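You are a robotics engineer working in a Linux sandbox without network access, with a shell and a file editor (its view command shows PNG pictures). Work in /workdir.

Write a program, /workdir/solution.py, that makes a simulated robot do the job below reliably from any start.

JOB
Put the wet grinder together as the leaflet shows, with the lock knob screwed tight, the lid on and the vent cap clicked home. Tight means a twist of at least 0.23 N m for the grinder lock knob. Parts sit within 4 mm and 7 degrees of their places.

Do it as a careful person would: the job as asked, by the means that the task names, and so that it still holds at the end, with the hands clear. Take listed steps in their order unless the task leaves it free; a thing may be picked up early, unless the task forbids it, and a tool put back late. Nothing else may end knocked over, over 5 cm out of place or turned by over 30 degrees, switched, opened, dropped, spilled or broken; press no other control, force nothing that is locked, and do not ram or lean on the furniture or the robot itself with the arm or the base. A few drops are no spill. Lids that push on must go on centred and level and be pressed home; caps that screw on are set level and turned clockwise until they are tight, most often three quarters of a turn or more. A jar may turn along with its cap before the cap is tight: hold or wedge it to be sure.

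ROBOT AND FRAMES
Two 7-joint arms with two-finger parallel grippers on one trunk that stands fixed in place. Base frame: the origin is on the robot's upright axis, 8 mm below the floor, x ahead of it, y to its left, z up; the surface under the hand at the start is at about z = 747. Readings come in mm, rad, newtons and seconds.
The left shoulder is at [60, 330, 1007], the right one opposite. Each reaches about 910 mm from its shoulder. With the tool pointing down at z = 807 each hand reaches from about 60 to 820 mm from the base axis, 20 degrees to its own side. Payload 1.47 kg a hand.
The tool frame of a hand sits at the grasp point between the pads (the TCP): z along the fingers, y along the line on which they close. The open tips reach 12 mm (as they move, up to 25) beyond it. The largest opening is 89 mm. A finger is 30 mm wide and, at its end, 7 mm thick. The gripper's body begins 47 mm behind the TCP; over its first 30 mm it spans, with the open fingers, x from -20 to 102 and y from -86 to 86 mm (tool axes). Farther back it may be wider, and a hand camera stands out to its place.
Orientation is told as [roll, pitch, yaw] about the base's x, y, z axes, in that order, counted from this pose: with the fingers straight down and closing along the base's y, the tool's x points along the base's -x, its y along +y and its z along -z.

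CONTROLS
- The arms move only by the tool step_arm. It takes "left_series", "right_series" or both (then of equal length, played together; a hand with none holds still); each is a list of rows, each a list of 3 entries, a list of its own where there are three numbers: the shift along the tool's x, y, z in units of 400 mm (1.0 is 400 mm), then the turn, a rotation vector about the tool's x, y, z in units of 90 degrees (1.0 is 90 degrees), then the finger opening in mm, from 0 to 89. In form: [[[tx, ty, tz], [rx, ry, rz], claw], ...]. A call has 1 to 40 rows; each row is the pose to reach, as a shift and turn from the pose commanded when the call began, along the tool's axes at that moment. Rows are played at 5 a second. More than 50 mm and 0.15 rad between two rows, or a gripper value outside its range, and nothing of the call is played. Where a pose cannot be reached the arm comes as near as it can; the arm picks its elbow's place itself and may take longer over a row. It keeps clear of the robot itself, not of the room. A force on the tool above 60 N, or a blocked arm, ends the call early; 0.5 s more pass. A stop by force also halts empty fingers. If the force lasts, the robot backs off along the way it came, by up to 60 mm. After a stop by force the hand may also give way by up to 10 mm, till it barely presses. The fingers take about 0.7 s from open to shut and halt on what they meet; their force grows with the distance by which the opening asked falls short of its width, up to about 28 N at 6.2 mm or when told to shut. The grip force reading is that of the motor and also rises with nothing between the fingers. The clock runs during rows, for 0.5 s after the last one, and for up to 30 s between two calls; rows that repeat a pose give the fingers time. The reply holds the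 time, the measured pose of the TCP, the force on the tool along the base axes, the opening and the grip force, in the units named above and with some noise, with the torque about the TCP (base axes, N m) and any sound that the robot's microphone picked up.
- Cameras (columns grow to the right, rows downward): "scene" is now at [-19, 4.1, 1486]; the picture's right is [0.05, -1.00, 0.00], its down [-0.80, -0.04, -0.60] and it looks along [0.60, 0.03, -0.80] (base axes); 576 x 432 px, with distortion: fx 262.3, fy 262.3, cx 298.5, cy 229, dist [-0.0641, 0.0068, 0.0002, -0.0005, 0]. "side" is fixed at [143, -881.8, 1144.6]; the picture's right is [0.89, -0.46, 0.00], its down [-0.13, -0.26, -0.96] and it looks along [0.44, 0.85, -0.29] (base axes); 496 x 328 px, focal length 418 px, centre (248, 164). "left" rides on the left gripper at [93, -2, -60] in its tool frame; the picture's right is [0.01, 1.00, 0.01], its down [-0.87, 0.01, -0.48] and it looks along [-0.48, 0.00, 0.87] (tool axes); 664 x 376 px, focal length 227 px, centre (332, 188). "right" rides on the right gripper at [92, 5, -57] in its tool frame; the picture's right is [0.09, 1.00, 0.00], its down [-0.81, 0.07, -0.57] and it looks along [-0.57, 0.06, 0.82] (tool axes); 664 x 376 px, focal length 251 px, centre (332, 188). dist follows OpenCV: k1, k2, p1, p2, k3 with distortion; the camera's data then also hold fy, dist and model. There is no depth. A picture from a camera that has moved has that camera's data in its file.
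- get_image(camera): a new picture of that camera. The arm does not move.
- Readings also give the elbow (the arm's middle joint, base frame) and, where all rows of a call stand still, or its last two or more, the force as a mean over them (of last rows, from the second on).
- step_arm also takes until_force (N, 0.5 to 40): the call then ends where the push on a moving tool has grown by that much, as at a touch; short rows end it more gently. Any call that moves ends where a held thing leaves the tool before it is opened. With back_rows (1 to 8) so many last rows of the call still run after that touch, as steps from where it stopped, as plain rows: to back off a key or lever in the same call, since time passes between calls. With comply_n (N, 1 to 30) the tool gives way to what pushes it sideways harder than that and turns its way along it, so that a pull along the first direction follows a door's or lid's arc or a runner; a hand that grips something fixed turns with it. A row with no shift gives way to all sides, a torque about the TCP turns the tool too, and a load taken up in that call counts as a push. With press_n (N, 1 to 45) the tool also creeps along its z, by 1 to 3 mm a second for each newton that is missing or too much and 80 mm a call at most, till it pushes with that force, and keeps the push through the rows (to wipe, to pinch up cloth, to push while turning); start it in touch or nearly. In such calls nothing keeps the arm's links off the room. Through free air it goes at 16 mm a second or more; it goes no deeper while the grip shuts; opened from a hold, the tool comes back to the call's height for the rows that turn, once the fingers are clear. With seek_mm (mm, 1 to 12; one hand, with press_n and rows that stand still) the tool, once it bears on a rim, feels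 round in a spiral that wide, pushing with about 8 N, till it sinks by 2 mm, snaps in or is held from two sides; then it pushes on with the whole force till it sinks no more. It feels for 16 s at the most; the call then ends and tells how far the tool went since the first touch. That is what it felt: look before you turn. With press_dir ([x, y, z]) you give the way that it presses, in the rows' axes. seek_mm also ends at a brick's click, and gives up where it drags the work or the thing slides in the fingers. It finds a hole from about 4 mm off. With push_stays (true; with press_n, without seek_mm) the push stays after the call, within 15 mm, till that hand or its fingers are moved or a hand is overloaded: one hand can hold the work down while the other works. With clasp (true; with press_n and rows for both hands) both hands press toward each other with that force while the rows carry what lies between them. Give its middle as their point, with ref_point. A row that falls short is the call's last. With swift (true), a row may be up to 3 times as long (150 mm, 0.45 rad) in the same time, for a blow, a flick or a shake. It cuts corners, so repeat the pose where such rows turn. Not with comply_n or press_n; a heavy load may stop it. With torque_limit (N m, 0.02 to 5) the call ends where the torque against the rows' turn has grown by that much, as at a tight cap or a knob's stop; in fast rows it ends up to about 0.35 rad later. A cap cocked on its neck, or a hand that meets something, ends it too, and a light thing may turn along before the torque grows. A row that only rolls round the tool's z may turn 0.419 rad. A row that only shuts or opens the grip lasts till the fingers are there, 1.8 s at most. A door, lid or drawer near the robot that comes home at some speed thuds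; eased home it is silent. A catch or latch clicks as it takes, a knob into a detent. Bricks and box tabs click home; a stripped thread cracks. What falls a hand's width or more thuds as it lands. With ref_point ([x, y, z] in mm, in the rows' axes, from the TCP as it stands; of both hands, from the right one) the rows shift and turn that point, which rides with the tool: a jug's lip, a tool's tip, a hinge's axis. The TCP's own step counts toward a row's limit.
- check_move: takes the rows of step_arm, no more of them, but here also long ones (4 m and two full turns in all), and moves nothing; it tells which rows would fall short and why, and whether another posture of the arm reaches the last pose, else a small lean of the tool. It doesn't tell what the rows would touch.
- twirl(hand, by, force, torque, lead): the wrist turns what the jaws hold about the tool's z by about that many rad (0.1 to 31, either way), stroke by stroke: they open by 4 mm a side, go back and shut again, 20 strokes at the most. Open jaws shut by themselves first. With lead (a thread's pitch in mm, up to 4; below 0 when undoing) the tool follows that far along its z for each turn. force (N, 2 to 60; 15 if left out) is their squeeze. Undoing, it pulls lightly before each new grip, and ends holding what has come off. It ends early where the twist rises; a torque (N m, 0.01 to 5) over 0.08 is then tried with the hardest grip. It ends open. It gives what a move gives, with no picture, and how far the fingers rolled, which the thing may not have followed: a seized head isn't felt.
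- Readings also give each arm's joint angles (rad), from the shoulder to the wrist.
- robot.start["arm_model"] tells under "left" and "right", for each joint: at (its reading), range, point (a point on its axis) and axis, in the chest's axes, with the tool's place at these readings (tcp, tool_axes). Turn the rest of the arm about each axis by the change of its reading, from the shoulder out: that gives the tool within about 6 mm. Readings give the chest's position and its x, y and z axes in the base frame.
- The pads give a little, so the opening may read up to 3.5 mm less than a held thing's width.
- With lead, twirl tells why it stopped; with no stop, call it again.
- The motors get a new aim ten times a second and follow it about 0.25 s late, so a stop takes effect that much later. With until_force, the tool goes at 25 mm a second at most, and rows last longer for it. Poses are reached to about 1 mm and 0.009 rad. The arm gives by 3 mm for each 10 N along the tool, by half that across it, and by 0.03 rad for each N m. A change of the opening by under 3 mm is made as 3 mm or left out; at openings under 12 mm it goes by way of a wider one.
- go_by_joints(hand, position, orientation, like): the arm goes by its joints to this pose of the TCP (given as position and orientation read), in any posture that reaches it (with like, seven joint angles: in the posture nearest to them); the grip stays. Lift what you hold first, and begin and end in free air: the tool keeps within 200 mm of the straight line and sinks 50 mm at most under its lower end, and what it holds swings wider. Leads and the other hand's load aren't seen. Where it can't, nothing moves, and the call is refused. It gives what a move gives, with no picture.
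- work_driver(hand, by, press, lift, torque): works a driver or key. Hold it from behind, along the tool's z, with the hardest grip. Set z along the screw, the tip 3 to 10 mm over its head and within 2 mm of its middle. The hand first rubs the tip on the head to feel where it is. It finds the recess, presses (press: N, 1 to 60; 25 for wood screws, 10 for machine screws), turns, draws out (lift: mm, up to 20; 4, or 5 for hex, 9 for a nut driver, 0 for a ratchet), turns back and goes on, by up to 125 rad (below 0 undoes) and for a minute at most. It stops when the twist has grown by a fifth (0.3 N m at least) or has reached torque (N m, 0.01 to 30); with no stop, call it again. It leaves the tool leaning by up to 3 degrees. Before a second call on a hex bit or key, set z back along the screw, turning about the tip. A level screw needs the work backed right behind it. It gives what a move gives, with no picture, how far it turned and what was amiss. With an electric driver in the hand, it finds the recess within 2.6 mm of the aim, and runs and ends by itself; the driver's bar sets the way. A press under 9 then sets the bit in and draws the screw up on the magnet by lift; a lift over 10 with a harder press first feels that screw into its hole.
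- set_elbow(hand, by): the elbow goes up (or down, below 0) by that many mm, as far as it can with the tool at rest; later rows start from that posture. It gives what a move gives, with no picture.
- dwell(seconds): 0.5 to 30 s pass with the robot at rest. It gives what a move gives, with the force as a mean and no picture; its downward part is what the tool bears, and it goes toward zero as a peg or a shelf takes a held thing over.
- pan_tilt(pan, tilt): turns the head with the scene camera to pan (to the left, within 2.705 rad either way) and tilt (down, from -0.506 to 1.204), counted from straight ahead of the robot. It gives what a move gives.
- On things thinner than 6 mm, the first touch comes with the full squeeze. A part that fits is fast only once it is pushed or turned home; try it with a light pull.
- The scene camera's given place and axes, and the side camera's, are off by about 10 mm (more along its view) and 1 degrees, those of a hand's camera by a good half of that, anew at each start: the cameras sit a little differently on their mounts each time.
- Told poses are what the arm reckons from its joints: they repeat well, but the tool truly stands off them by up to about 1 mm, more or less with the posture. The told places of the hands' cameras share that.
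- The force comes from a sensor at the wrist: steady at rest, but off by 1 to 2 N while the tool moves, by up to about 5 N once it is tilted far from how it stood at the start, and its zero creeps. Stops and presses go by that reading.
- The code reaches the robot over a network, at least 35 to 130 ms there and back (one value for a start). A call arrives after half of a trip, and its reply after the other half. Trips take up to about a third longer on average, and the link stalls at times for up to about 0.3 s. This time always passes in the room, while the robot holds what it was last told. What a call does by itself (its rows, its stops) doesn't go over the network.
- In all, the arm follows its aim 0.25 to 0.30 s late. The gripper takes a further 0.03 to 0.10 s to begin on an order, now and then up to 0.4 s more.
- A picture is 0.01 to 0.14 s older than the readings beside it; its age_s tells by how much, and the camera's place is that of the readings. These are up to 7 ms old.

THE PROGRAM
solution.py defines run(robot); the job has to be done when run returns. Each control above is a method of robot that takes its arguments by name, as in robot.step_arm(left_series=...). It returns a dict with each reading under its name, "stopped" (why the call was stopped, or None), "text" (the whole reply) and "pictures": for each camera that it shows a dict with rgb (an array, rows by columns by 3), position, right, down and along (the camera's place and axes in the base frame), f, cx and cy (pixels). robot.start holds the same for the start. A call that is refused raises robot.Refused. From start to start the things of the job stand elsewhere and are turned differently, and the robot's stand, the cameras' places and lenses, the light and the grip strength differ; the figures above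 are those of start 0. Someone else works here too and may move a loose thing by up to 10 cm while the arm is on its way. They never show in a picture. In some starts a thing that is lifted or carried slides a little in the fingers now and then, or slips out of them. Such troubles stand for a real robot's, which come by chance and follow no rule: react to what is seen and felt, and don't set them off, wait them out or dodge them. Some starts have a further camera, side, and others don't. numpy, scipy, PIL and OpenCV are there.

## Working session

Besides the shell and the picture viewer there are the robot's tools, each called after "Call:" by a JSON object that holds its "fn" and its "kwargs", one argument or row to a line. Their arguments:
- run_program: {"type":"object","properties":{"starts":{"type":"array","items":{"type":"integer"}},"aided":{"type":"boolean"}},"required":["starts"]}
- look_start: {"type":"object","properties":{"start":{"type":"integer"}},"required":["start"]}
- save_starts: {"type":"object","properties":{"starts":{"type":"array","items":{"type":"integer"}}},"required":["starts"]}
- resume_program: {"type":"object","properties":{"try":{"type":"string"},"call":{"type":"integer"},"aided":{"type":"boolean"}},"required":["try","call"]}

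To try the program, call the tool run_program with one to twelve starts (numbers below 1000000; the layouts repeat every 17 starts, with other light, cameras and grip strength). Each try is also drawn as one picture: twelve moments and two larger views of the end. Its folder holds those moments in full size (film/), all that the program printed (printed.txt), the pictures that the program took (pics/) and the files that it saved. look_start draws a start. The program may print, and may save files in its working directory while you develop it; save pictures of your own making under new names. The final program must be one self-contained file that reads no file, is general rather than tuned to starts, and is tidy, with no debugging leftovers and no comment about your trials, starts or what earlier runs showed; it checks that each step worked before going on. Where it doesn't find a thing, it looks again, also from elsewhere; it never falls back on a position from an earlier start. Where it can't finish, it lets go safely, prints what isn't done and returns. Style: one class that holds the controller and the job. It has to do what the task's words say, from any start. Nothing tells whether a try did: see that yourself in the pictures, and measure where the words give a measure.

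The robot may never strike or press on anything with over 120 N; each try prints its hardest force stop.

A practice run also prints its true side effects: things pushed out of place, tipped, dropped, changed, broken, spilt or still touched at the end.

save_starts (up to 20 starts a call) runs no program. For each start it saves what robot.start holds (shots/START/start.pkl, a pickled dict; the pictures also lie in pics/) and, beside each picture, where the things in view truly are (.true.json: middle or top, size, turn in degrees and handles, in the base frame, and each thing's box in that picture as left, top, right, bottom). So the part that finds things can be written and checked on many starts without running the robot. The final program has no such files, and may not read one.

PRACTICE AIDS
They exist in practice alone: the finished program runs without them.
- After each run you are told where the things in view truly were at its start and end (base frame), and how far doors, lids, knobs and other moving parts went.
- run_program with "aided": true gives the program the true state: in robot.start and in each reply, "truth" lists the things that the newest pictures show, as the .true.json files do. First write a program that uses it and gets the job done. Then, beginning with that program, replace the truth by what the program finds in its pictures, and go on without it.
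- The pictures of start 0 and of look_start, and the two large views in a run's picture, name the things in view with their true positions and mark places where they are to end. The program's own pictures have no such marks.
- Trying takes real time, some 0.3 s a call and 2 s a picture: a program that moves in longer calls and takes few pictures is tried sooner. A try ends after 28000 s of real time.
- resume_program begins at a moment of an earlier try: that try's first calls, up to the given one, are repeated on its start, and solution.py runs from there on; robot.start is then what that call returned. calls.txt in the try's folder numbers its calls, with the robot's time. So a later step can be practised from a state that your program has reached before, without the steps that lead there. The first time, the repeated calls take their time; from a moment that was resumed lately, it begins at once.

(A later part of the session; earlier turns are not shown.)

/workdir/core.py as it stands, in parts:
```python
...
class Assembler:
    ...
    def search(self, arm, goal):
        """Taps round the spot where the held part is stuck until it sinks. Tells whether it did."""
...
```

Call:
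{"fn": "run_program", "kwargs": {
  "starts": [1,2,3,5,6,7,8,9,11,12,13,15],
  "aided": true
}}

```text
start 1: the program ran to its end; ended at 956 s after 542 calls; force stops 7, the hardest at 96 N; side effects: none; picture: runs/026_start1/film.png
truly, at the start (base frame, mm): blue shaft seal middle [458.0, 40.0, 754.0], turned 105.0 degrees; black drive coupling middle [633.0, 196.0, 760.0], turned 118.0 degrees; steel grinder drum middle [807.0, 283.0, 799.0], turned 121.0 degrees; red thrust bush middle [542.0, 338.0, 757.0], turned 169.0 degrees; white stone holder middle [513.0, 245.0, 779.0], turned -131.0 degrees; roller stone middle [592.0, 102.0, 783.0], turned -4.0 degrees; blue batter wiper middle [592.0, -119.0, 784.0], turned 165.0 degrees; roller stone middle [586.0, -3.0, 783.0], turned 177.0 degrees; blue batter wiper middle [581.0, -159.0, 784.0], turned 176.0 degrees; yellow keeper disc middle [600.0, -222.0, 756.0], turned -156.0 degrees; pressure spring middle [582.0, -434.0, 762.0], turned -139.0 degrees; brass spring collar middle [476.0, -337.0, 756.0], turned 133.0 degrees; clear grinder lid middle [733.0, -356.0, 774.0], turned -99.0 degrees; grinder lock knob middle [513.0, -470.0, 752.0], turned -2.0 degrees; white vent cap middle [574.0, -320.0, 759.0], turned -143.0 degrees; wet grinder base middle [748.0, -68.0, 865.0], turned -93.0 degrees
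truly, at the end (base frame, mm): blue shaft seal middle [753.0, -23.0, 811.0], turned 99.0 degrees; black drive coupling middle [753.0, -22.0, 825.0], turned -153.0 degrees; steel grinder drum middle [753.0, -22.0, 882.0], turned 120.0 degrees; red thrust bush middle [752.0, -22.0, 860.0], turned -130.0 degrees; white stone holder middle [753.0, -23.0, 894.0], turned 82.0 degrees; roller stone middle [749.0, -70.0, 886.0], turned -3.0 degrees; blue batter wiper middle [486.0, -222.0, 784.0], turned -3.0 degrees; roller stone middle [762.0, 24.0, 886.0], turned 168.0 degrees; blue batter wiper middle [703.0, -15.0, 890.0], turned 172.0 degrees; yellow keeper disc middle [600.0, -222.0, 756.0], turned -156.0 degrees; pressure spring middle [583.0, -434.0, 762.0], turned -139.0 degrees; brass spring collar middle [476.0, -337.0, 756.0], turned 133.0 degrees; clear grinder lid middle [733.0, -356.0, 774.0], turned -99.0 degrees; grinder lock knob middle [513.0, -470.0, 752.0], turned -2.0 degrees; white vent cap middle [575.0, -320.0, 759.0], turned -143.0 degrees
Trying again: the seal is not where it was.
Trying again: the holder is not where it was.
Trying again: the holder is not where it was.
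Trying again: the holder is not where it was.
Trying again: the holder is not where it was.
Stopped because DEV STOP. Not done: wiper, keeper, spring, collar, knob, vent, lid.

start 2: the program ran to its end; ended at 1180 s after 776 calls; force stops 0; side effects: none; picture: runs/026_start2/film.png
truly, at the start (base frame, mm): blue shaft seal middle [444.0, 394.0, 752.0], turned 59.0 degrees; black drive coupling middle [335.0, 175.0, 754.0], turned 63.0 degrees; steel grinder drum middle [623.0, 357.0, 792.0], turned -165.0 degrees; red thrust bush middle [301.0, 280.0, 740.0], turned -51.0 degrees; white stone holder middle [443.0, 318.0, 773.0], turned 145.0 degrees; roller stone middle [449.0, 158.0, 777.0], turned 4.0 degrees; blue batter wiper middle [467.0, -22.0, 778.0], turned -176.0 degrees; roller stone middle [455.0, 68.0, 777.0], turned -176.0 degrees; blue batter wiper middle [454.0, -49.0, 777.0], turned -178.0 degrees; yellow keeper disc middle [453.0, -290.0, 751.0], turned 123.0 degrees; pressure spring middle [634.0, -192.0, 756.0], turned -134.0 degrees; brass spring collar middle [359.0, -212.0, 751.0], turned 150.0 degrees; clear grinder lid middle [634.0, -366.0, 765.0], turned -123.0 degrees; grinder lock knob middle [346.0, -276.0, 748.0], turned 171.0 degrees; white vent cap middle [453.0, -122.0, 753.0], turned -96.0 degrees; green work board middle [537.0, 29.0, 747.0], turned -86.0 degrees
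truly, at the end (base frame, mm): black drive coupling middle [614.0, 72.0, 817.0], turned -147.0 degrees; steel grinder drum middle [614.0, 71.0, 871.0], turned 110.0 degrees; red thrust bush middle [614.0, 71.0, 850.0], turned 73.0 degrees; white stone holder middle [615.0, 71.0, 882.0], turned -85.0 degrees; roller stone middle [620.0, 26.0, 874.0], turned 7.0 degrees; blue batter wiper middle [663.0, 75.0, 878.0], turned 5.0 degrees; roller stone middle [612.0, 118.0, 874.0], turned -177.0 degrees; blue batter wiper middle [567.0, 68.0, 878.0], turned -175.0 degrees; yellow keeper disc middle [615.0, 71.0, 915.0], turned 21.0 degrees; pressure spring middle [614.0, 72.0, 930.0], turned -158.0 degrees; brass spring collar middle [615.0, 72.0, 946.0], turned 51.0 degrees; clear grinder lid middle [634.0, -367.0, 765.0], turned -123.0 degrees; grinder lock knob middle [615.0, 72.0, 971.0], turned 66.0 degrees; white vent cap middle [623.0, -73.0, 884.0], turned -141.0 degrees
Trying again: the knob sticks above its place.
Stopped because the vent could not be put on. Not done: vent, lid.

start 3: the program ran to its end; ended at 976 s after 634 calls; force stops 0; side effects: none; picture: runs/026_start3/film.png
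truly, at the start (base frame, mm): blue shaft seal middle [425.0, 163.0, 749.0], turned 14.0 degrees; black drive coupling middle [364.0, 333.0, 746.0], turned 163.0 degrees; steel grinder drum middle [709.0, 354.0, 790.0], turned -149.0 degrees; red thrust bush middle [359.0, 173.0, 743.0], turned -179.0 degrees; white stone holder middle [380.0, 108.0, 771.0], turned -56.0 degrees; roller stone middle [497.0, 147.0, 774.0], turned -1.0 degrees; blue batter wiper middle [499.0, -23.0, 775.0], turned 174.0 degrees; roller stone middle [495.0, 56.0, 774.0], turned 178.0 degrees; blue batter wiper middle [497.0, -84.0, 776.0], turned 178.0 degrees; yellow keeper disc middle [490.0, -169.0, 748.0], turned 115.0 degrees; pressure spring middle [409.0, -201.0, 754.0], turned -87.0 degrees; brass spring collar middle [526.0, -356.0, 748.0], turned -98.0 degrees; clear grinder lid middle [676.0, -257.0, 765.0], turned -175.0 degrees; grinder lock knob middle [499.0, -311.0, 755.0], turned -152.0 degrees; white vent cap middle [411.0, -104.0, 751.0], turned 89.0 degrees; wet grinder base middle [654.0, -3.0, 854.0], turned -92.0 degrees
truly, at the end (base frame, mm): blue shaft seal middle [656.0, 45.0, 801.0], turned 149.0 degrees; black drive coupling middle [655.0, 45.0, 815.0], turned 138.0 degrees; steel grinder drum middle [655.0, 44.0, 871.0], turned 149.0 degrees; red thrust bush middle [656.0, 44.0, 849.0], turned -105.0 degrees; white stone holder middle [656.0, 45.0, 882.0], turned -91.0 degrees; roller stone middle [656.0, -2.0, 874.0], turned -1.0 degrees; blue batter wiper middle [705.0, 44.0, 878.0], turned -1.0 degrees; roller stone middle [658.0, 92.0, 874.0], turned 179.0 degrees; blue batter wiper middle [607.0, 46.0, 878.0], turned 179.0 degrees; yellow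 keeper disc middle [655.0, 45.0, 915.0], turned -7.0 degrees; pressure spring middle [655.0, 45.0, 931.0], turned -179.0 degrees; brass spring collar middle [656.0, 45.0, 946.0], turned 6.0 degrees; clear grinder lid middle [656.0, 45.0, 932.0], turned -113.0 degrees; grinder lock knob middle [656.0, 45.0, 970.0], turned 141.0 degrees; white vent cap middle [652.0, -103.0, 882.0], turned 47.0 degrees
Trying again: the right hand was stopped on its way.
Trying again: the right hand was stopped on its way.
The grinder is put together.

start 5: the program ran to its end; ended at 694 s after 389 calls; force stops 1, the hardest at 60 N; side effects: none; picture: runs/026_start5/film.png
truly, at the start (base frame, mm): blue shaft seal middle [362.0, 140.0, 752.0], turned 52.0 degrees; black drive coupling middle [472.0, 307.0, 766.0], turned -7.0 degrees; steel grinder drum middle [679.0, 235.0, 804.0], turned -94.0 degrees; red thrust bush middle [481.0, 219.0, 764.0], turned 94.0 degrees; white stone holder middle [508.0, 152.0, 785.0], turned 14.0 degrees; roller stone middle [515.0, 77.0, 789.0], turned 10.0 degrees; blue batter wiper middle [554.0, -122.0, 790.0], turned -166.0 degrees; roller stone middle [533.0, -20.0, 789.0], turned -169.0 degrees; blue batter wiper middle [561.0, -149.0, 790.0], turned -170.0 degrees; yellow keeper disc middle [600.0, -243.0, 763.0], turned 62.0 degrees; pressure spring middle [522.0, -277.0, 768.0], turned 48.0 degrees; brass spring collar middle [523.0, -404.0, 763.0], turned 164.0 degrees; clear grinder lid middle [749.0, -342.0, 780.0], turned 66.0 degrees; grinder lock knob middle [578.0, -350.0, 770.0], turned -150.0 degrees; white vent cap middle [636.0, -455.0, 754.0], turned -39.0 degrees; green work board middle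 [617.0, -43.0, 759.0], turned -80.0 degrees
truly, at the end (base frame, mm): blue shaft seal middle [691.0, 8.0, 816.0], turned 40.0 degrees; black drive coupling middle [690.0, 8.0, 830.0], turned 41.0 degrees; steel grinder drum middle [690.0, 8.0, 885.0], turned -21.0 degrees; red thrust bush middle [689.0, 7.0, 863.0], turned 130.0 degrees; white stone holder middle [691.0, 8.0, 896.0], turned 99.0 degrees; roller stone middle [699.0, -38.0, 888.0], turned 10.0 degrees; blue batter wiper middle [559.0, -150.0, 774.0], turned -172.0 degrees; roller stone middle [685.0, 54.0, 889.0], turned -172.0 degrees; blue batter wiper middle [642.0, 0.0, 892.0], turned -171.0 degrees; yellow keeper disc middle [600.0, -244.0, 763.0], turned 62.0 degrees; pressure spring middle [522.0, -277.0, 768.0], turned 48.0 degrees; brass spring collar middle [523.0, -404.0, 763.0], turned 164.0 degrees; clear grinder lid middle [749.0, -342.0, 780.0], turned 66.0 degrees; grinder lock knob middle [578.0, -350.0, 770.0], turned -150.0 degrees; white vent cap middle [636.0, -455.0, 754.0], turned -39.0 degrees
Trying again: the holder is not where it was.
Trying again: the wiper is not where it was.
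Trying again: the right hand was stopped on its way.
Trying again: no hold takes the wiper to its place.
Stopped because DEV STOP. Not done: wiper, keeper, spring, collar, knob, vent, lid.

start 6: the program ran to its end; ended at 1301 s after 958 calls; force stops 0; side effects: none; picture: runs/026_start6/film.png
truly, at the start (base frame, mm): blue shaft seal middle [360.0, 137.0, 751.0], turned 170.0 degrees; black drive coupling middle [419.0, 357.0, 753.0], turned -43.0 degrees; steel grinder drum middle [584.0, 317.0, 791.0], turned -107.0 degrees; red thrust bush middle [327.0, -84.0, 745.0], turned -170.0 degrees; white stone holder middle [444.0, 188.0, 772.0], turned 106.0 degrees; roller stone middle [438.0, 108.0, 776.0], turned 5.0 degrees; blue batter wiper middle [466.0, -34.0, 776.0], turned -175.0 degrees; roller stone middle [449.0, 35.0, 776.0], turned -172.0 degrees; blue batter wiper middle [475.0, -83.0, 776.0], turned -171.0 degrees; yellow keeper disc middle [529.0, -408.0, 739.0], turned 173.0 degrees; pressure spring middle [550.0, -224.0, 755.0], turned 101.0 degrees; brass spring collar middle [558.0, -307.0, 750.0], turned -65.0 degrees; clear grinder lid middle [672.0, -263.0, 767.0], turned -176.0 degrees; grinder lock knob middle [512.0, -297.0, 757.0], turned 104.0 degrees; white vent cap middle [407.0, -325.0, 752.0], turned 144.0 degrees; green work board middle [534.0, 3.0, 746.0], turned -82.0 degrees
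truly, at the end (base frame, mm): blue shaft seal middle [608.0, 52.0, 802.0], turned -6.0 degrees; black drive coupling middle [608.0, 51.0, 816.0], turned -53.0 degrees; steel grinder drum middle [607.0, 51.0, 871.0], turned 173.0 degrees; red thrust bush middle [608.0, 51.0, 849.0], turned -120.0 degrees; white stone holder middle [608.0, 51.0, 882.0], turned 94.0 degrees; roller stone middle [610.0, 5.0, 874.0], turned 5.0 degrees; blue batter wiper middle [656.0, 55.0, 878.0], turned 4.0 degrees; roller stone middle [605.0, 97.0, 874.0], turned -175.0 degrees; blue batter wiper middle [559.0, 47.0, 878.0], turned -176.0 degrees; yellow keeper disc middle [607.0, 51.0, 914.0], turned -76.0 degrees; pressure spring middle [608.0, 51.0, 930.0], turned -179.0 degrees; brass spring collar middle [608.0, 52.0, 945.0], turned -44.0 degrees; clear grinder lid middle [672.0, -263.0, 767.0], turned -176.0 degrees; grinder lock knob middle [608.0, 51.0, 970.0], turned 53.0 degrees; white vent cap middle [408.0, -325.0, 752.0], turned 144.0 degrees
Stopped because the knob could not be put on. Not done: knob, vent, lid.

start 7: the program ran to its end; ended at 558 s after 316 calls; force stops 0; side effects: none; picture: runs/026_start7/film.png
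truly, at the start (base frame, mm): blue shaft seal middle [526.0, 200.0, 761.0], turned 13.0 degrees; black drive coupling middle [479.0, 282.0, 759.0], turned -66.0 degrees; steel grinder drum middle [727.0, 158.0, 804.0], turned 74.0 degrees; red thrust bush middle [389.0, 224.0, 761.0], turned 124.0 degrees; white stone holder middle [511.0, 73.0, 784.0], turned 84.0 degrees; roller stone middle [463.0, 6.0, 788.0], turned -11.0 degrees; blue batter wiper middle [432.0, -182.0, 789.0], turned 169.0 degrees; roller stone middle [441.0, -103.0, 788.0], turned 169.0 degrees; blue batter wiper middle [423.0, -216.0, 789.0], turned 160.0 degrees; yellow keeper disc middle [316.0, -243.0, 761.0], turned 107.0 degrees; pressure spring middle [303.0, -342.0, 766.0], turned 54.0 degrees; brass spring collar middle [302.0, -507.0, 761.0], turned 108.0 degrees; clear grinder lid middle [565.0, -457.0, 778.0], turned -171.0 degrees; grinder lock knob middle [312.0, -409.0, 768.0], turned 93.0 degrees; white vent cap middle [427.0, -335.0, 763.0], turned -60.0 degrees; green work board middle [517.0, -149.0, 756.0], turned -101.0 degrees
truly, at the end (base frame, mm): blue shaft seal middle [607.0, -126.0, 815.0], turned 36.0 degrees; black drive coupling middle [607.0, -126.0, 830.0], turned 63.0 degrees; steel grinder drum middle [607.0, -126.0, 888.0], turned -11.0 degrees; red thrust bush middle [608.0, -126.0, 865.0], turned -178.0 degrees; white stone holder middle [608.0, -126.0, 899.0], turned 79.0 degrees; roller stone middle [599.0, -175.0, 891.0], turned -11.0 degrees; blue batter wiper middle [432.0, -182.0, 789.0], turned 169.0 degrees; roller stone middle [618.0, -79.0, 891.0], turned 168.0 degrees; blue batter wiper middle [425.0, -213.0, 789.0], turned 159.0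 degrees; yellow keeper disc middle [316.0, -243.0, 761.0], turned 107.0 degrees; pressure spring middle [303.0, -342.0, 766.0], turned 54.0 degrees; brass spring collar middle [302.0, -507.0, 761.0], turned 108.0 degrees; clear grinder lid middle [565.0, -457.0, 778.0], turned -171.0 degrees; grinder lock knob middle [312.0, -409.0, 768.0], turned 93.0 degrees; white vent cap middle [427.0, -335.0, 763.0], turned -60.0 degrees; green checked napkin middle [458.0, -753.0, 761.0], its own corners [[561.0, -799.0, 744.0], [560.0, -697.0, 744.0], [371.0, -726.0, 744.0], [453.0, -870.0, 747.0]], 29% lying open
Trying again: a wiper has begun to lean.
Trying again: no hold takes the wiper to its place.
Trying again: the fingers met something at the wiper.
Stopped because DEV STOP. Not done: wiper, wiper, keeper, spring, collar, knob, vent, lid.

start 8: the program ran to its end; ended at 904 s after 486 calls; force stops 0; side effects: none; picture: runs/026_start8/film.png
truly, at the start (base frame, mm): blue shaft seal middle [472.0, 290.0, 751.0], turned -126.0 degrees; black drive coupling middle [560.0, 437.0, 742.0], turned -31.0 degrees; steel grinder drum middle [757.0, 333.0, 794.0], turned 48.0 degrees; red thrust bush middle [457.0, 412.0, 751.0], turned 157.0 degrees; white stone holder middle [416.0, 241.0, 774.0], turned -171.0 degrees; roller stone middle [505.0, 158.0, 778.0], turned -7.0 degrees; blue batter wiper middle [494.0, -20.0, 778.0], turned 171.0 degrees; roller stone middle [492.0, 74.0, 778.0], turned -179.0 degrees; blue batter wiper middle [480.0, -82.0, 779.0], turned 173.0 degrees; yellow keeper disc middle [355.0, -324.0, 751.0], turned 110.0 degrees; pressure spring middle [359.0, -123.0, 756.0], turned 0.0 degrees; brass spring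 collar middle [350.0, -241.0, 751.0], turned -3.0 degrees; clear grinder lid middle [625.0, -315.0, 768.0], turned 137.0 degrees; grinder lock knob middle [456.0, -262.0, 758.0], turned 124.0 degrees; white vent cap middle [467.0, -382.0, 753.0], turned 155.0 degrees; green work board middle [570.0, 6.0, 746.0], turned -97.0 degrees
truly, at the end (base frame, mm): blue shaft seal middle [659.0, 35.0, 806.0], turned -83.0 degrees; black drive coupling middle [659.0, 34.0, 821.0], turned -113.0 degrees; steel grinder drum middle [659.0, 35.0, 878.0], turned 40.0 degrees; red thrust bush middle [659.0, 35.0, 855.0], turned -61.0 degrees; white stone holder middle [659.0, 34.0, 890.0], turned 82.0 degrees; roller stone middle [666.0, 83.0, 882.0], turned -8.0 degrees; blue batter wiper middle [608.0, 42.0, 886.0], turned 172.0 degrees; roller stone middle [653.0, -15.0, 882.0], turned -8.0 degrees; blue batter wiper middle [480.0, -82.0, 779.0], turned 173.0 degrees; yellow keeper disc middle [356.0, -324.0, 751.0], turned 110.0 degrees; pressure spring middle [359.0, -123.0, 756.0], turned 0.0 degrees; brass spring collar middle [350.0, -241.0, 751.0], turned -3.0 degrees; clear grinder lid middle [625.0, -315.0, 768.0], turned 137.0 degrees; grinder lock knob middle [456.0, -262.0, 758.0], turned 124.0 degrees; white vent cap middle [467.0, -382.0, 753.0], turned 155.0 degrees; green checked napkin middle [552.0, -601.0, 751.0], its own corners [[657.0, -640.0, 734.0], [650.0, -538.0, 734.0], [463.0, -580.0, 734.0], [555.0, -717.0, 736.0]], 29% lying open
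Trying again: a wiper has begun to lean.
Trying again: a wiper has begun to lean.
Trying again: the wiper does not stay in one place.
Trying again: the wiper does not stay in one place.
Trying again: the holder is not where it was.
Stopped because DEV STOP. Not done: wiper, keeper, spring, collar, knob, vent, lid.

start 9: the program ran to its end; ended at 1138 s after 730 calls; force stops 0; side effects: none; picture: runs/026_start9/film.png
truly, at the start (base frame, mm): blue shaft seal middle [462.0, 280.0, 753.0], turned 138.0 degrees; black drive coupling middle [389.0, -335.0, 756.0], turned 59.0 degrees; steel grinder drum middle [611.0, 253.0, 795.0], turned 95.0 degrees; red thrust bush middle [312.0, 81.0, 753.0], turned 115.0 degrees; white stone holder middle [347.0, 225.0, 775.0], turned -27.0 degrees; roller stone middle [430.0, 152.0, 779.0], turned -2.0 degrees; blue batter wiper middle [420.0, -12.0, 780.0], turned -166.0 degrees; roller stone middle [426.0, 49.0, 779.0], turned 174.0 degrees; blue batter wiper middle [429.0, -82.0, 780.0], turned 178.0 degrees; yellow keeper disc middle [400.0, -146.0, 753.0], turned 117.0 degrees; pressure spring middle [333.0, -270.0, 758.0], turned 87.0 degrees; brass spring collar middle [325.0, -187.0, 753.0], turned -17.0 degrees; clear grinder lid middle [577.0, -315.0, 770.0], turned -44.0 degrees; grinder lock knob middle [324.0, -118.0, 760.0], turned 167.0 degrees; white vent cap middle [438.0, 383.0, 755.0], turned 152.0 degrees; wet grinder base middle [588.0, -1.0, 860.0], turned -92.0 degrees
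truly, at the end (base frame, mm): blue shaft seal middle [590.0, 47.0, 806.0], turned -62.0 degrees; black drive coupling middle [590.0, 46.0, 821.0], turned 58.0 degrees; steel grinder drum middle [590.0, 47.0, 876.0], turned -167.0 degrees; red thrust bush middle [590.0, 47.0, 854.0], turned -72.0 degrees; white stone holder middle [590.0, 46.0, 888.0], turned 89.0 degrees; roller stone middle [589.0, -1.0, 880.0], turned 180.0 degrees; blue batter wiper middle [640.0, 45.0, 884.0], turned -1.0 degrees; roller stone middle [590.0, 94.0, 880.0], turned -179.0 degrees; blue batter wiper middle [540.0, 48.0, 884.0], turned 179.0 degrees; yellow keeper disc middle [590.0, 46.0, 921.0], turned -19.0 degrees; pressure spring middle [591.0, 47.0, 937.0], turned -6.0 degrees; brass spring collar middle [591.0, 47.0, 953.0], turned -122.0 degrees; clear grinder lid middle [577.0, -315.0, 770.0], turned -44.0 degrees; grinder lock knob middle [590.0, 47.0, 977.0], turned 81.0 degrees; white vent cap middle [585.0, -102.0, 889.0], turned 146.0 degrees; green checked napkin middle [547.0, -594.0, 754.0], its own corners [[655.0, -623.0, 736.0], [638.0, -522.0, 736.0], [456.0, -582.0, 736.0], [560.0, -710.0, 739.0]], 29% lying open
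Stopped because the vent could not be put on. Not done: vent, lid.

start 11: the program ran to its end; ended at 1353 s after 981 calls; force stops 0; side effects: none; picture: runs/026_start11/film.png
truly, at the start (base frame, mm): blue shaft seal middle [395.0, 284.0, 752.0], turned 13.0 degrees; black drive coupling middle [384.0, 158.0, 755.0], turned 57.0 degrees; steel grinder drum middle [631.0, 385.0, 793.0], turned 174.0 degrees; red thrust bush middle [353.0, 75.0, 752.0], turned -115.0 degrees; white stone holder middle [474.0, 289.0, 774.0], turned -128.0 degrees; roller stone middle [463.0, 161.0, 777.0], turned 2.0 degrees; blue batter wiper middle [471.0, -2.0, 778.0], turned 179.0 degrees; roller stone middle [466.0, 60.0, 778.0], turned -173.0 degrees; blue batter wiper middle [477.0, -70.0, 779.0], turned -178.0 degrees; yellow keeper disc middle [352.0, -278.0, 749.0], turned 21.0 degrees; pressure spring middle [469.0, -153.0, 757.0], turned -87.0 degrees; brass spring collar middle [415.0, -155.0, 752.0], turned -109.0 degrees; clear grinder lid middle [670.0, -310.0, 768.0], turned -43.0 degrees; grinder lock knob middle [493.0, -185.0, 759.0], turned 103.0 degrees; white vent cap middle [433.0, -345.0, 754.0], turned -3.0 degrees; green work board middle [548.0, 28.0, 747.0], turned -88.0 degrees
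truly, at the end (base frame, mm): blue shaft seal middle [627.0, 69.0, 804.0], turned 171.0 degrees; black drive coupling middle [627.0, 69.0, 818.0], turned -99.0 degrees; steel grinder drum middle [626.0, 69.0, 873.0], turned 90.0 degrees; red thrust bush middle [626.0, 69.0, 852.0], turned -67.0 degrees; white stone holder middle [627.0, 69.0, 885.0], turned -83.0 degrees; roller stone middle [634.0, 23.0, 877.0], turned 8.0 degrees; blue batter wiper middle [676.0, 74.0, 881.0], turned 7.0 degrees; roller stone middle [623.0, 115.0, 877.0], turned -176.0 degrees; blue batter wiper middle [578.0, 63.0, 881.0], turned -173.0 degrees; yellow keeper disc middle [626.0, 69.0, 918.0], turned 157.0 degrees; pressure spring middle [626.0, 69.0, 933.0], turned -174.0 degrees; brass spring collar middle [626.0, 69.0, 949.0], turned 167.0 degrees; clear grinder lid middle [670.0, -310.0, 768.0], turned -43.0 degrees; grinder lock knob middle [627.0, 69.0, 974.0], turned 17.0 degrees; white vent cap middle [433.0, -345.0, 754.0], turned -3.0 degrees
Stopped because the knob could not be put on. Not done: knob, vent, lid.

start 12: the program ran to its end; ended at 1748 s after 1161 calls; force stops 2, the hardest at 77 N; side effects: none; picture: runs/026_start12/film.png
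truly, at the start (base frame, mm): blue shaft seal middle [443.0, 231.0, 748.0], turned -118.0 degrees; black drive coupling middle [298.0, 352.0, 751.0], turned -101.0 degrees; steel grinder drum middle [593.0, 277.0, 790.0], turned 21.0 degrees; red thrust bush middle [416.0, 438.0, 736.0], turned -11.0 degrees; white stone holder middle [299.0, 53.0, 770.0], turned -4.0 degrees; roller stone middle [407.0, 145.0, 774.0], turned 6.0 degrees; blue batter wiper middle [433.0, -40.0, 775.0], turned -174.0 degrees; roller stone middle [417.0, 53.0, 774.0], turned -174.0 degrees; blue batter wiper middle [438.0, -88.0, 775.0], turned -174.0 degrees; yellow keeper disc middle [374.0, -170.0, 748.0], turned -95.0 degrees; pressure spring middle [346.0, -255.0, 753.0], turned 135.0 degrees; brass spring collar middle [369.0, -326.0, 748.0], turned 11.0 degrees; clear grinder lid middle [630.0, -351.0, 765.0], turned -123.0 degrees; grinder lock knob middle [447.0, -401.0, 743.0], turned 161.0 degrees; white vent cap middle [472.0, -260.0, 750.0], turned -101.0 degrees; wet grinder base middle [586.0, 15.0, 855.0], turned -84.0 degrees
truly, at the end (base frame, mm): black drive coupling middle [580.0, 57.0, 816.0], turned -130.0 degrees; steel grinder drum middle [580.0, 57.0, 872.0], turned 54.0 degrees; red thrust bush middle [580.0, 58.0, 849.0], turned -68.0 degrees; white stone holder middle [580.0, 57.0, 883.0], turned -82.0 degrees; roller stone middle [588.0, 11.0, 876.0], turned -172.0 degrees; blue batter wiper middle [630.0, 64.0, 879.0], turned 8.0 degrees; roller stone middle [573.0, 104.0, 876.0], turned -170.0 degrees; blue batter wiper middle [531.0, 49.0, 879.0], turned -172.0 degrees; yellow keeper disc middle [581.0, 57.0, 917.0], turned 138.0 degrees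; pressure spring middle [579.0, 57.0, 932.0], turned 69.0 degrees; brass spring collar middle [580.0, 56.0, 948.0], turned 175.0 degrees; clear grinder lid middle [582.0, 61.0, 938.0], turned -110.0 degrees; grinder lock knob middle [580.0, 57.0, 966.0], turned -26.0 degrees; white vent cap middle [605.0, -91.0, 884.0], turned -135.0 degrees
Trying again: the bush sticks above its place.
Trying again: the bush sticks above its place.
Trying again: the collar is not where it was.
Trying again: the lid is not where it was.
The grinder is put together.

start 13: the program ran to its end; ended at 973 s after 621 calls; force stops 0; side effects: none; picture: runs/026_start13/film.png
truly, at the start (base frame, mm): blue shaft seal middle [380.0, 314.0, 762.0], turned 87.0 degrees; black drive coupling middle [466.0, 263.0, 765.0], turned 68.0 degrees; steel grinder drum middle [611.0, 318.0, 802.0], turned -26.0 degrees; red thrust bush middle [360.0, 95.0, 751.0], turned 55.0 degrees; white stone holder middle [429.0, 414.0, 772.0], turned 178.0 degrees; roller stone middle [495.0, 128.0, 787.0], turned 3.0 degrees; blue batter wiper middle [534.0, -55.0, 787.0], turned -164.0 degrees; roller stone middle [507.0, 57.0, 787.0], turned -171.0 degrees; blue batter wiper middle [538.0, -87.0, 787.0], turned -172.0 degrees; yellow keeper disc middle [545.0, -142.0, 762.0], turned -88.0 degrees; pressure spring middle [443.0, -108.0, 767.0], turned -17.0 degrees; brass spring collar middle [444.0, -316.0, 758.0], turned 10.0 degrees; clear grinder lid middle [728.0, -237.0, 778.0], turned 173.0 degrees; grinder lock knob middle [605.0, -247.0, 768.0], turned -104.0 degrees; white vent cap middle [511.0, -395.0, 753.0], turned -175.0 degrees
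truly, at the end (base frame, mm): blue shaft seal middle [663.0, 77.0, 813.0], turned -95.0 degrees; black drive coupling middle [664.0, 76.0, 826.0], turned -97.0 degrees; steel grinder drum middle [664.0, 77.0, 880.0], turned 25.0 degrees; red thrust bush middle [663.0, 76.0, 859.0], turned 146.0 degrees; white stone holder middle [663.0, 77.0, 891.0], turned -81.0 degrees; roller stone middle [669.0, 32.0, 883.0], turned -172.0 degrees; blue batter wiper middle [710.0, 84.0, 887.0], turned 9.0 degrees; roller stone middle [656.0, 122.0, 883.0], turned -169.0 degrees; blue batter wiper middle [616.0, 69.0, 887.0], turned -171.0 degrees; yellow keeper disc middle [663.0, 77.0, 923.0], turned 177.0 degrees; pressure spring middle [664.0, 77.0, 938.0], turned -97.0 degrees; brass spring collar middle [663.0, 77.0, 953.0], turned -116.0 degrees; clear grinder lid middle [664.0, 75.0, 939.0], turned 167.0 degrees; grinder lock knob middle [663.0, 76.0, 978.0], turned -41.0 degrees; white vent cap middle [686.0, -65.0, 891.0], turned -93.0 degrees
Trying again: the robot refused a move (row 1 steps farther than a row can; nothing moved).
The grinder is put together.

start 15: the program crashed; ended at 438 s after 251 calls; force stops 0; side effects: none; picture: runs/026_start15/film.png
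truly, at the start (base frame, mm): blue shaft seal middle [521.0, 341.0, 750.0], turned 158.0 degrees; black drive coupling middle [511.0, 200.0, 752.0], turned 130.0 degrees; steel grinder drum middle [772.0, 288.0, 790.0], turned 80.0 degrees; red thrust bush middle [453.0, 145.0, 750.0], turned -162.0 degrees; white stone holder middle [447.0, 62.0, 771.0], turned 152.0 degrees; roller stone middle [561.0, 112.0, 775.0], turned -7.0 degrees; blue batter wiper middle [539.0, -83.0, 776.0], turned 180.0 degrees; roller stone middle [549.0, 22.0, 775.0], turned 173.0 degrees; blue batter wiper middle [537.0, -143.0, 776.0], turned 159.0 degrees; yellow keeper disc middle [409.0, -323.0, 749.0], turned -6.0 degrees; pressure spring middle [686.0, -248.0, 754.0], turned 11.0 degrees; brass spring collar middle [639.0, -221.0, 749.0], turned 89.0 degrees; clear grinder lid middle [653.0, -410.0, 766.0], turned -108.0 degrees; grinder lock knob middle [491.0, -287.0, 756.0], turned -162.0 degrees; white vent cap middle [486.0, -195.0, 751.0], turned -79.0 degrees
truly, at the end (base frame, mm): blue shaft seal middle [708.0, -5.0, 802.0], turned -143.0 degrees; black drive coupling middle [708.0, -5.0, 816.0], turned -97.0 degrees; steel grinder drum middle [708.0, -6.0, 871.0], turned 44.0 degrees; red thrust bush middle [708.0, -7.0, 849.0], turned -50.0 degrees; white stone holder middle [447.0, 62.0, 771.0], turned 152.0 degrees; roller stone middle [561.0, 112.0, 775.0], turned -7.0 degrees; blue batter wiper middle [542.0, -111.0, 760.0], turned 175.0 degrees; roller stone middle [549.0, 22.0, 775.0], turned 173.0 degrees; blue batter wiper middle [538.0, -181.0, 750.0], turned 179.0 degrees; yellow keeper disc middle [410.0, -323.0, 749.0], turned -6.0 degrees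; pressure spring middle [686.0, -248.0, 754.0], turned 11.0 degrees; brass spring collar middle [639.0, -221.0, 749.0], turned 89.0 degrees; clear grinder lid middle [653.0, -410.0, 766.0], turned -108.0 degrees; grinder lock knob middle [491.0, -287.0, 756.0], turned -162.0 degrees; white vent cap middle [482.0, -197.0, 751.0], turned -81.0 degrees; wet grinder base middle [702.0, -52.0, 854.0], turned -97.0 degrees
Trying again: the robot refused a move (row 1 steps farther than a row can; nothing moved).
Traceback (most recent call last):
  File "solution.py", line 6, in run
    Logged(robot).work()
    ~~~~~~~~~~~~~~~~~~^^
  File "/workdir/core.py", line 1675, in work
    self.mount(steps[0])
    ~~~~~~~~~~^^^^^^^^^^
  File "/workdir/dev.py", line 57, in mount
    super().mount(kind)
    ~~~~~~~~~~~~~^^^^^^
  File "/workdir/core.py", line 1660, in mount
    if self.advance(part):
       ~~~~~~~~~~~~^^^^^^
  File "/workdir/core.py", line 1640, in advance
    arm = self.work_down(part, seat) if aside(part.pose, seat) < 4 else self.put_on(part)
          ~~~~~~~~~~~~~~^^^^^^^^^^^^
  File "/workdir/core.py", line 1545, in work_down
    arm, hold, give = self.come_over(part, seat, grasps(part.kind, self.scale), 8, shorts)
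                      ~~~~~~~~~~~~~~^^^^^^^^^^^^^^^^^^^^^^^^^^^^^^^^^^^^^^^^^^^^^^^^^^^^^^
  File "/workdir/core.py", line 1529, in come_over
    give = self.cheapest(gives, spare, shorts, bound - extra)
  File "/workdir/core.py", line 1275, in cheapest
    raised = np.array([shift(z=short) for short in shorts]) @ option.tools[k]
             ~~~~~~~~~~~~~~~~~~~~~~~~~~~~~~~~~~~~~~~~~~~~~~~^~~~~~~~~~~~~~~~~
ValueError: matmul: Input operand 1 has a mismatch in its core dimension 0, with gufunc signature (n?,k),(k,m?)->(n?,m?) (size 4 is different from 0)
```

```bash
cd /workdir && cat sm.sh lg.sh; for s in 1 5 12; do echo "--- $s"; grep -n -B2 -E "force on the tool|above 60|blocked|exceed" runs/026_start$s/log.txt | grep -v "until_force" | sed -E 's/\[[-0-9., ]+\] o /o /' | cut -c1-210 | head -12; done
```

```text
#!/bin/bash
# summary of a run
for d in /workdir/runs/$1*; do echo "--- $d"; grep -E "^(##|==|REFUSED)" $d/log.txt | sed -n "/${2:-^==}/,\$p" | grep -vE "${3:-lifted}" | sed -E 's/  +/ /g; s/\[ /[/g; s/ \]/]/g; s/^## //' | cut -c1-150; done
#!/bin/bash
# run from-call to-call [width]
f=$(ls /workdir/runs/$1/log.txt)
awk -v a=$2 -v b=$3 '$1+0>=a && $1+0<=b' $f | sed -E "s/stopped in row ([0-9]+) \([a-z ]*\): the (force|torque)[a-z ;]*/STOP\1/; s/\{'until_force': ([0-9.]*)\}/u\1/; s/\{'torque_limit': ([0-9.]*)\}/T\1/; s/step_ //; s/ lean / /; s/ roll / /; s/, /,/g; s/  +/ /g; s/^([0-9]+) [0-9.]+/\1/" | cut -c1-${4:-130} | head -${5:-70}
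--- 1
--
81-94 169.4 step_ l [738.8 -24.9 860.8] az 26 lean 61 roll 1 F [0.1, -2.1, 13.1] o 34.8 27.7   
82-95 171.4 step_ l [739.2 -25.1 849.7] az 26 lean 61 roll 1 F [-0.2, -1.2, 12.9] o 34.8 28.1   
83:96 172.7 step_ l [740.8 -25.9 841.3] az 34 lean 59 roll 2 F [-2.2, 0.5, 2.9] o 34.8 27.5  stopped in row 4 (left hand): the force on the tool passed its limit at 77 N (the readings {'stops so far': '1, the h
84:97 173.8 step_ l [741.1 -25.2 838.6] az 31 lean 58 roll 2 F [-3.3, -3.4, -6.4] o 34.8 27.4  stopped in row 3 (left hand): the force on the tool passed its limit at 87 N (the readings {'stops so far': '2, the
--
101-113 204.5 step_ l [740.5 -25.7 843.9] az 27 lean 60 roll -0 F [-1.4, 0.2, 0.8] o 34.5 24.5   {'stops so far': '2, the hardest at 87 N'}
103-115 206.6 step_ l [740.6 -25.6 843.9] az 27 lean 60 roll 0 F [-1.6, 0.6, 3.5] o 34.5 24.2   {'stops so far': '2, the hardest at 87 N'}
104:116 207.8 step_ l [742.6 -26.3 845.5] az 34 lean 59 roll 1 F [0.8, 0.1, 3.6] o 34.5 23.5  stopped in row 4 (left hand): the force on the tool passed its limit at 72 N (the readings {'stops so far': '3, the 
105-117 209.8 step_ l [741.7 -25.4 842.8] az 27 lean 60 roll 0 F [-1.0, 1.0, 9.6] o 34.5 24.1   {'stops so far': '3, the hardest at 87 N'}
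106:118 211.1 step_ l [744.2 -26.  841.3] az 34 lean 58 roll 2 F [0.7, 2.9, 11.7] o 34.5 24.5  stopped in row 4 (left hand): the force on the tool passed its limit at 96 N (the readings {'stops so far': '4, the
107-119 213.1 step_ l [742.8 -25.9 836. ] az 27 lean 61 roll 0 F [0.7, 0.8, 14.2] o 34.5 23.7   {'stops so far': '4, the hardest at 96 N'}
--- 5
--
--
--
--
--
--
352-353 598.0 step_ r [ 567.3 -183.7  881.9] az -82 lean -44 roll 2 F [1.3, -0.6, -0.1] o 62.8 0.2   
353-354 603.1 step_ r [ 567.3 -182.9  881.9] az -82 lean -45 roll 2 F [1.3, -0.6, -0.1] o 62.8 0.0   
354:355 604.2 go_by r [ 566.2 -181.5  853.9] az -78 lean -44 roll 2 F [0.0, -1.1, 0.0] o 62.8 0.1  stopped (right hand): the force on the tool passed its limit at 60 N (the readings are fro {'stops so far': '1,
--- 12
--
66-74 141.4 step_ l [568.4  54.1 846.9] az 36 lean 61 roll 1 F [1.7, -1.5, 11.9] o 33.6 28.2   
67-75 143.4 step_ l [568.7  54.1 830.1] az 36 lean 61 roll 1 F [2.5, -1.9, 10.8] o 33.6 27.5   
68:76 144.5 step_ l [568.8  52.5 821.7] az 40 lean 59 roll 2 F [-0.2, -1.7, 2.7] o 34.0 28.0  stopped in row 3 (left hand): the force on the tool passed its limit at 76 N (the readings {'stops so far': '1, the 
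69-77 146.5 step_ l [567.7  50.5 820.6] az 35 lean 60 roll 0 F [-1.5, -4.1, 15.7] o 33.6 28.2   {'stops so far': '1, the hardest at 76 N'}
70-78 148.5 step_ l [568.   50.  820.5] az 35 lean 61 roll 0 F [-3.0, -3.7, 22.5] o 33.6 27.7   {'stops so far': '1, the hardest at 76 N'}
71:79 149.7 step_ l [568.2  47.6 821.2] az 42 lean 60 roll 1 F [3.1, -3.7, 1.6] o 33.6 27.9  stopped in row 4 (left hand): the force on the tool passed its limit at 77 N (the readings {'stops so far': '2, the h
--
--
112-119 210.7 step_ l [586.6  63.5 931.5] az -129 lean 45 roll 0 F [-4.4, -0.9, -1.2] o 48.4 24.6   {'stops so far': '2, the hardest at 77 N'}
113-120 211.5 step_ l [586.6  63.5 931.5] az -129 lean 45 roll 0 F [-5.1, 0.6, -0.5] o 48.4 24.4   {'stops so far': '2, the hardest at 77 N'}
--
```

```bash
cd /workdir && for s in 1 5 12 3; do echo "--- $s"; python - runs/026_start$s/log.txt <<'E'
import sys,re
L=open(sys.argv[1]).read().split('\n');k=0
for i,l in enumerate(L):
    m=re.search(r'F (\[.*?\])',l)
    if m and (max(map(abs,eval(m[1])))>30 or ('go_by' in l and 'stopped' in l)):
        k+=1
        if k<3:
            for x in L[i-2:i+1]: print(re.sub(r'\] \[[-0-9., ]+\] o','] o',x)[:190])
E
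done
```

```text
--- 1
--- 5
353 598.0 step_ r [ 567.3 -183.7  881.9] az -82 lean -44 roll 2 F [1.3, -0.6, -0.1] o 62.8 0.2   
354 603.1 step_ r [ 567.3 -182.9  881.9] az -82 lean -45 roll 2 F [1.3, -0.6, -0.1] o 62.8 0.0   
355 604.2 go_by r [ 566.2 -181.5  853.9] az -78 lean -44 roll 2 F [0.0, -1.1, 0.0] o 62.8 0.1  stopped (right hand): the force on the tool passed its limit at 60 N (the readings are fro {'st
--- 12
--- 3
```

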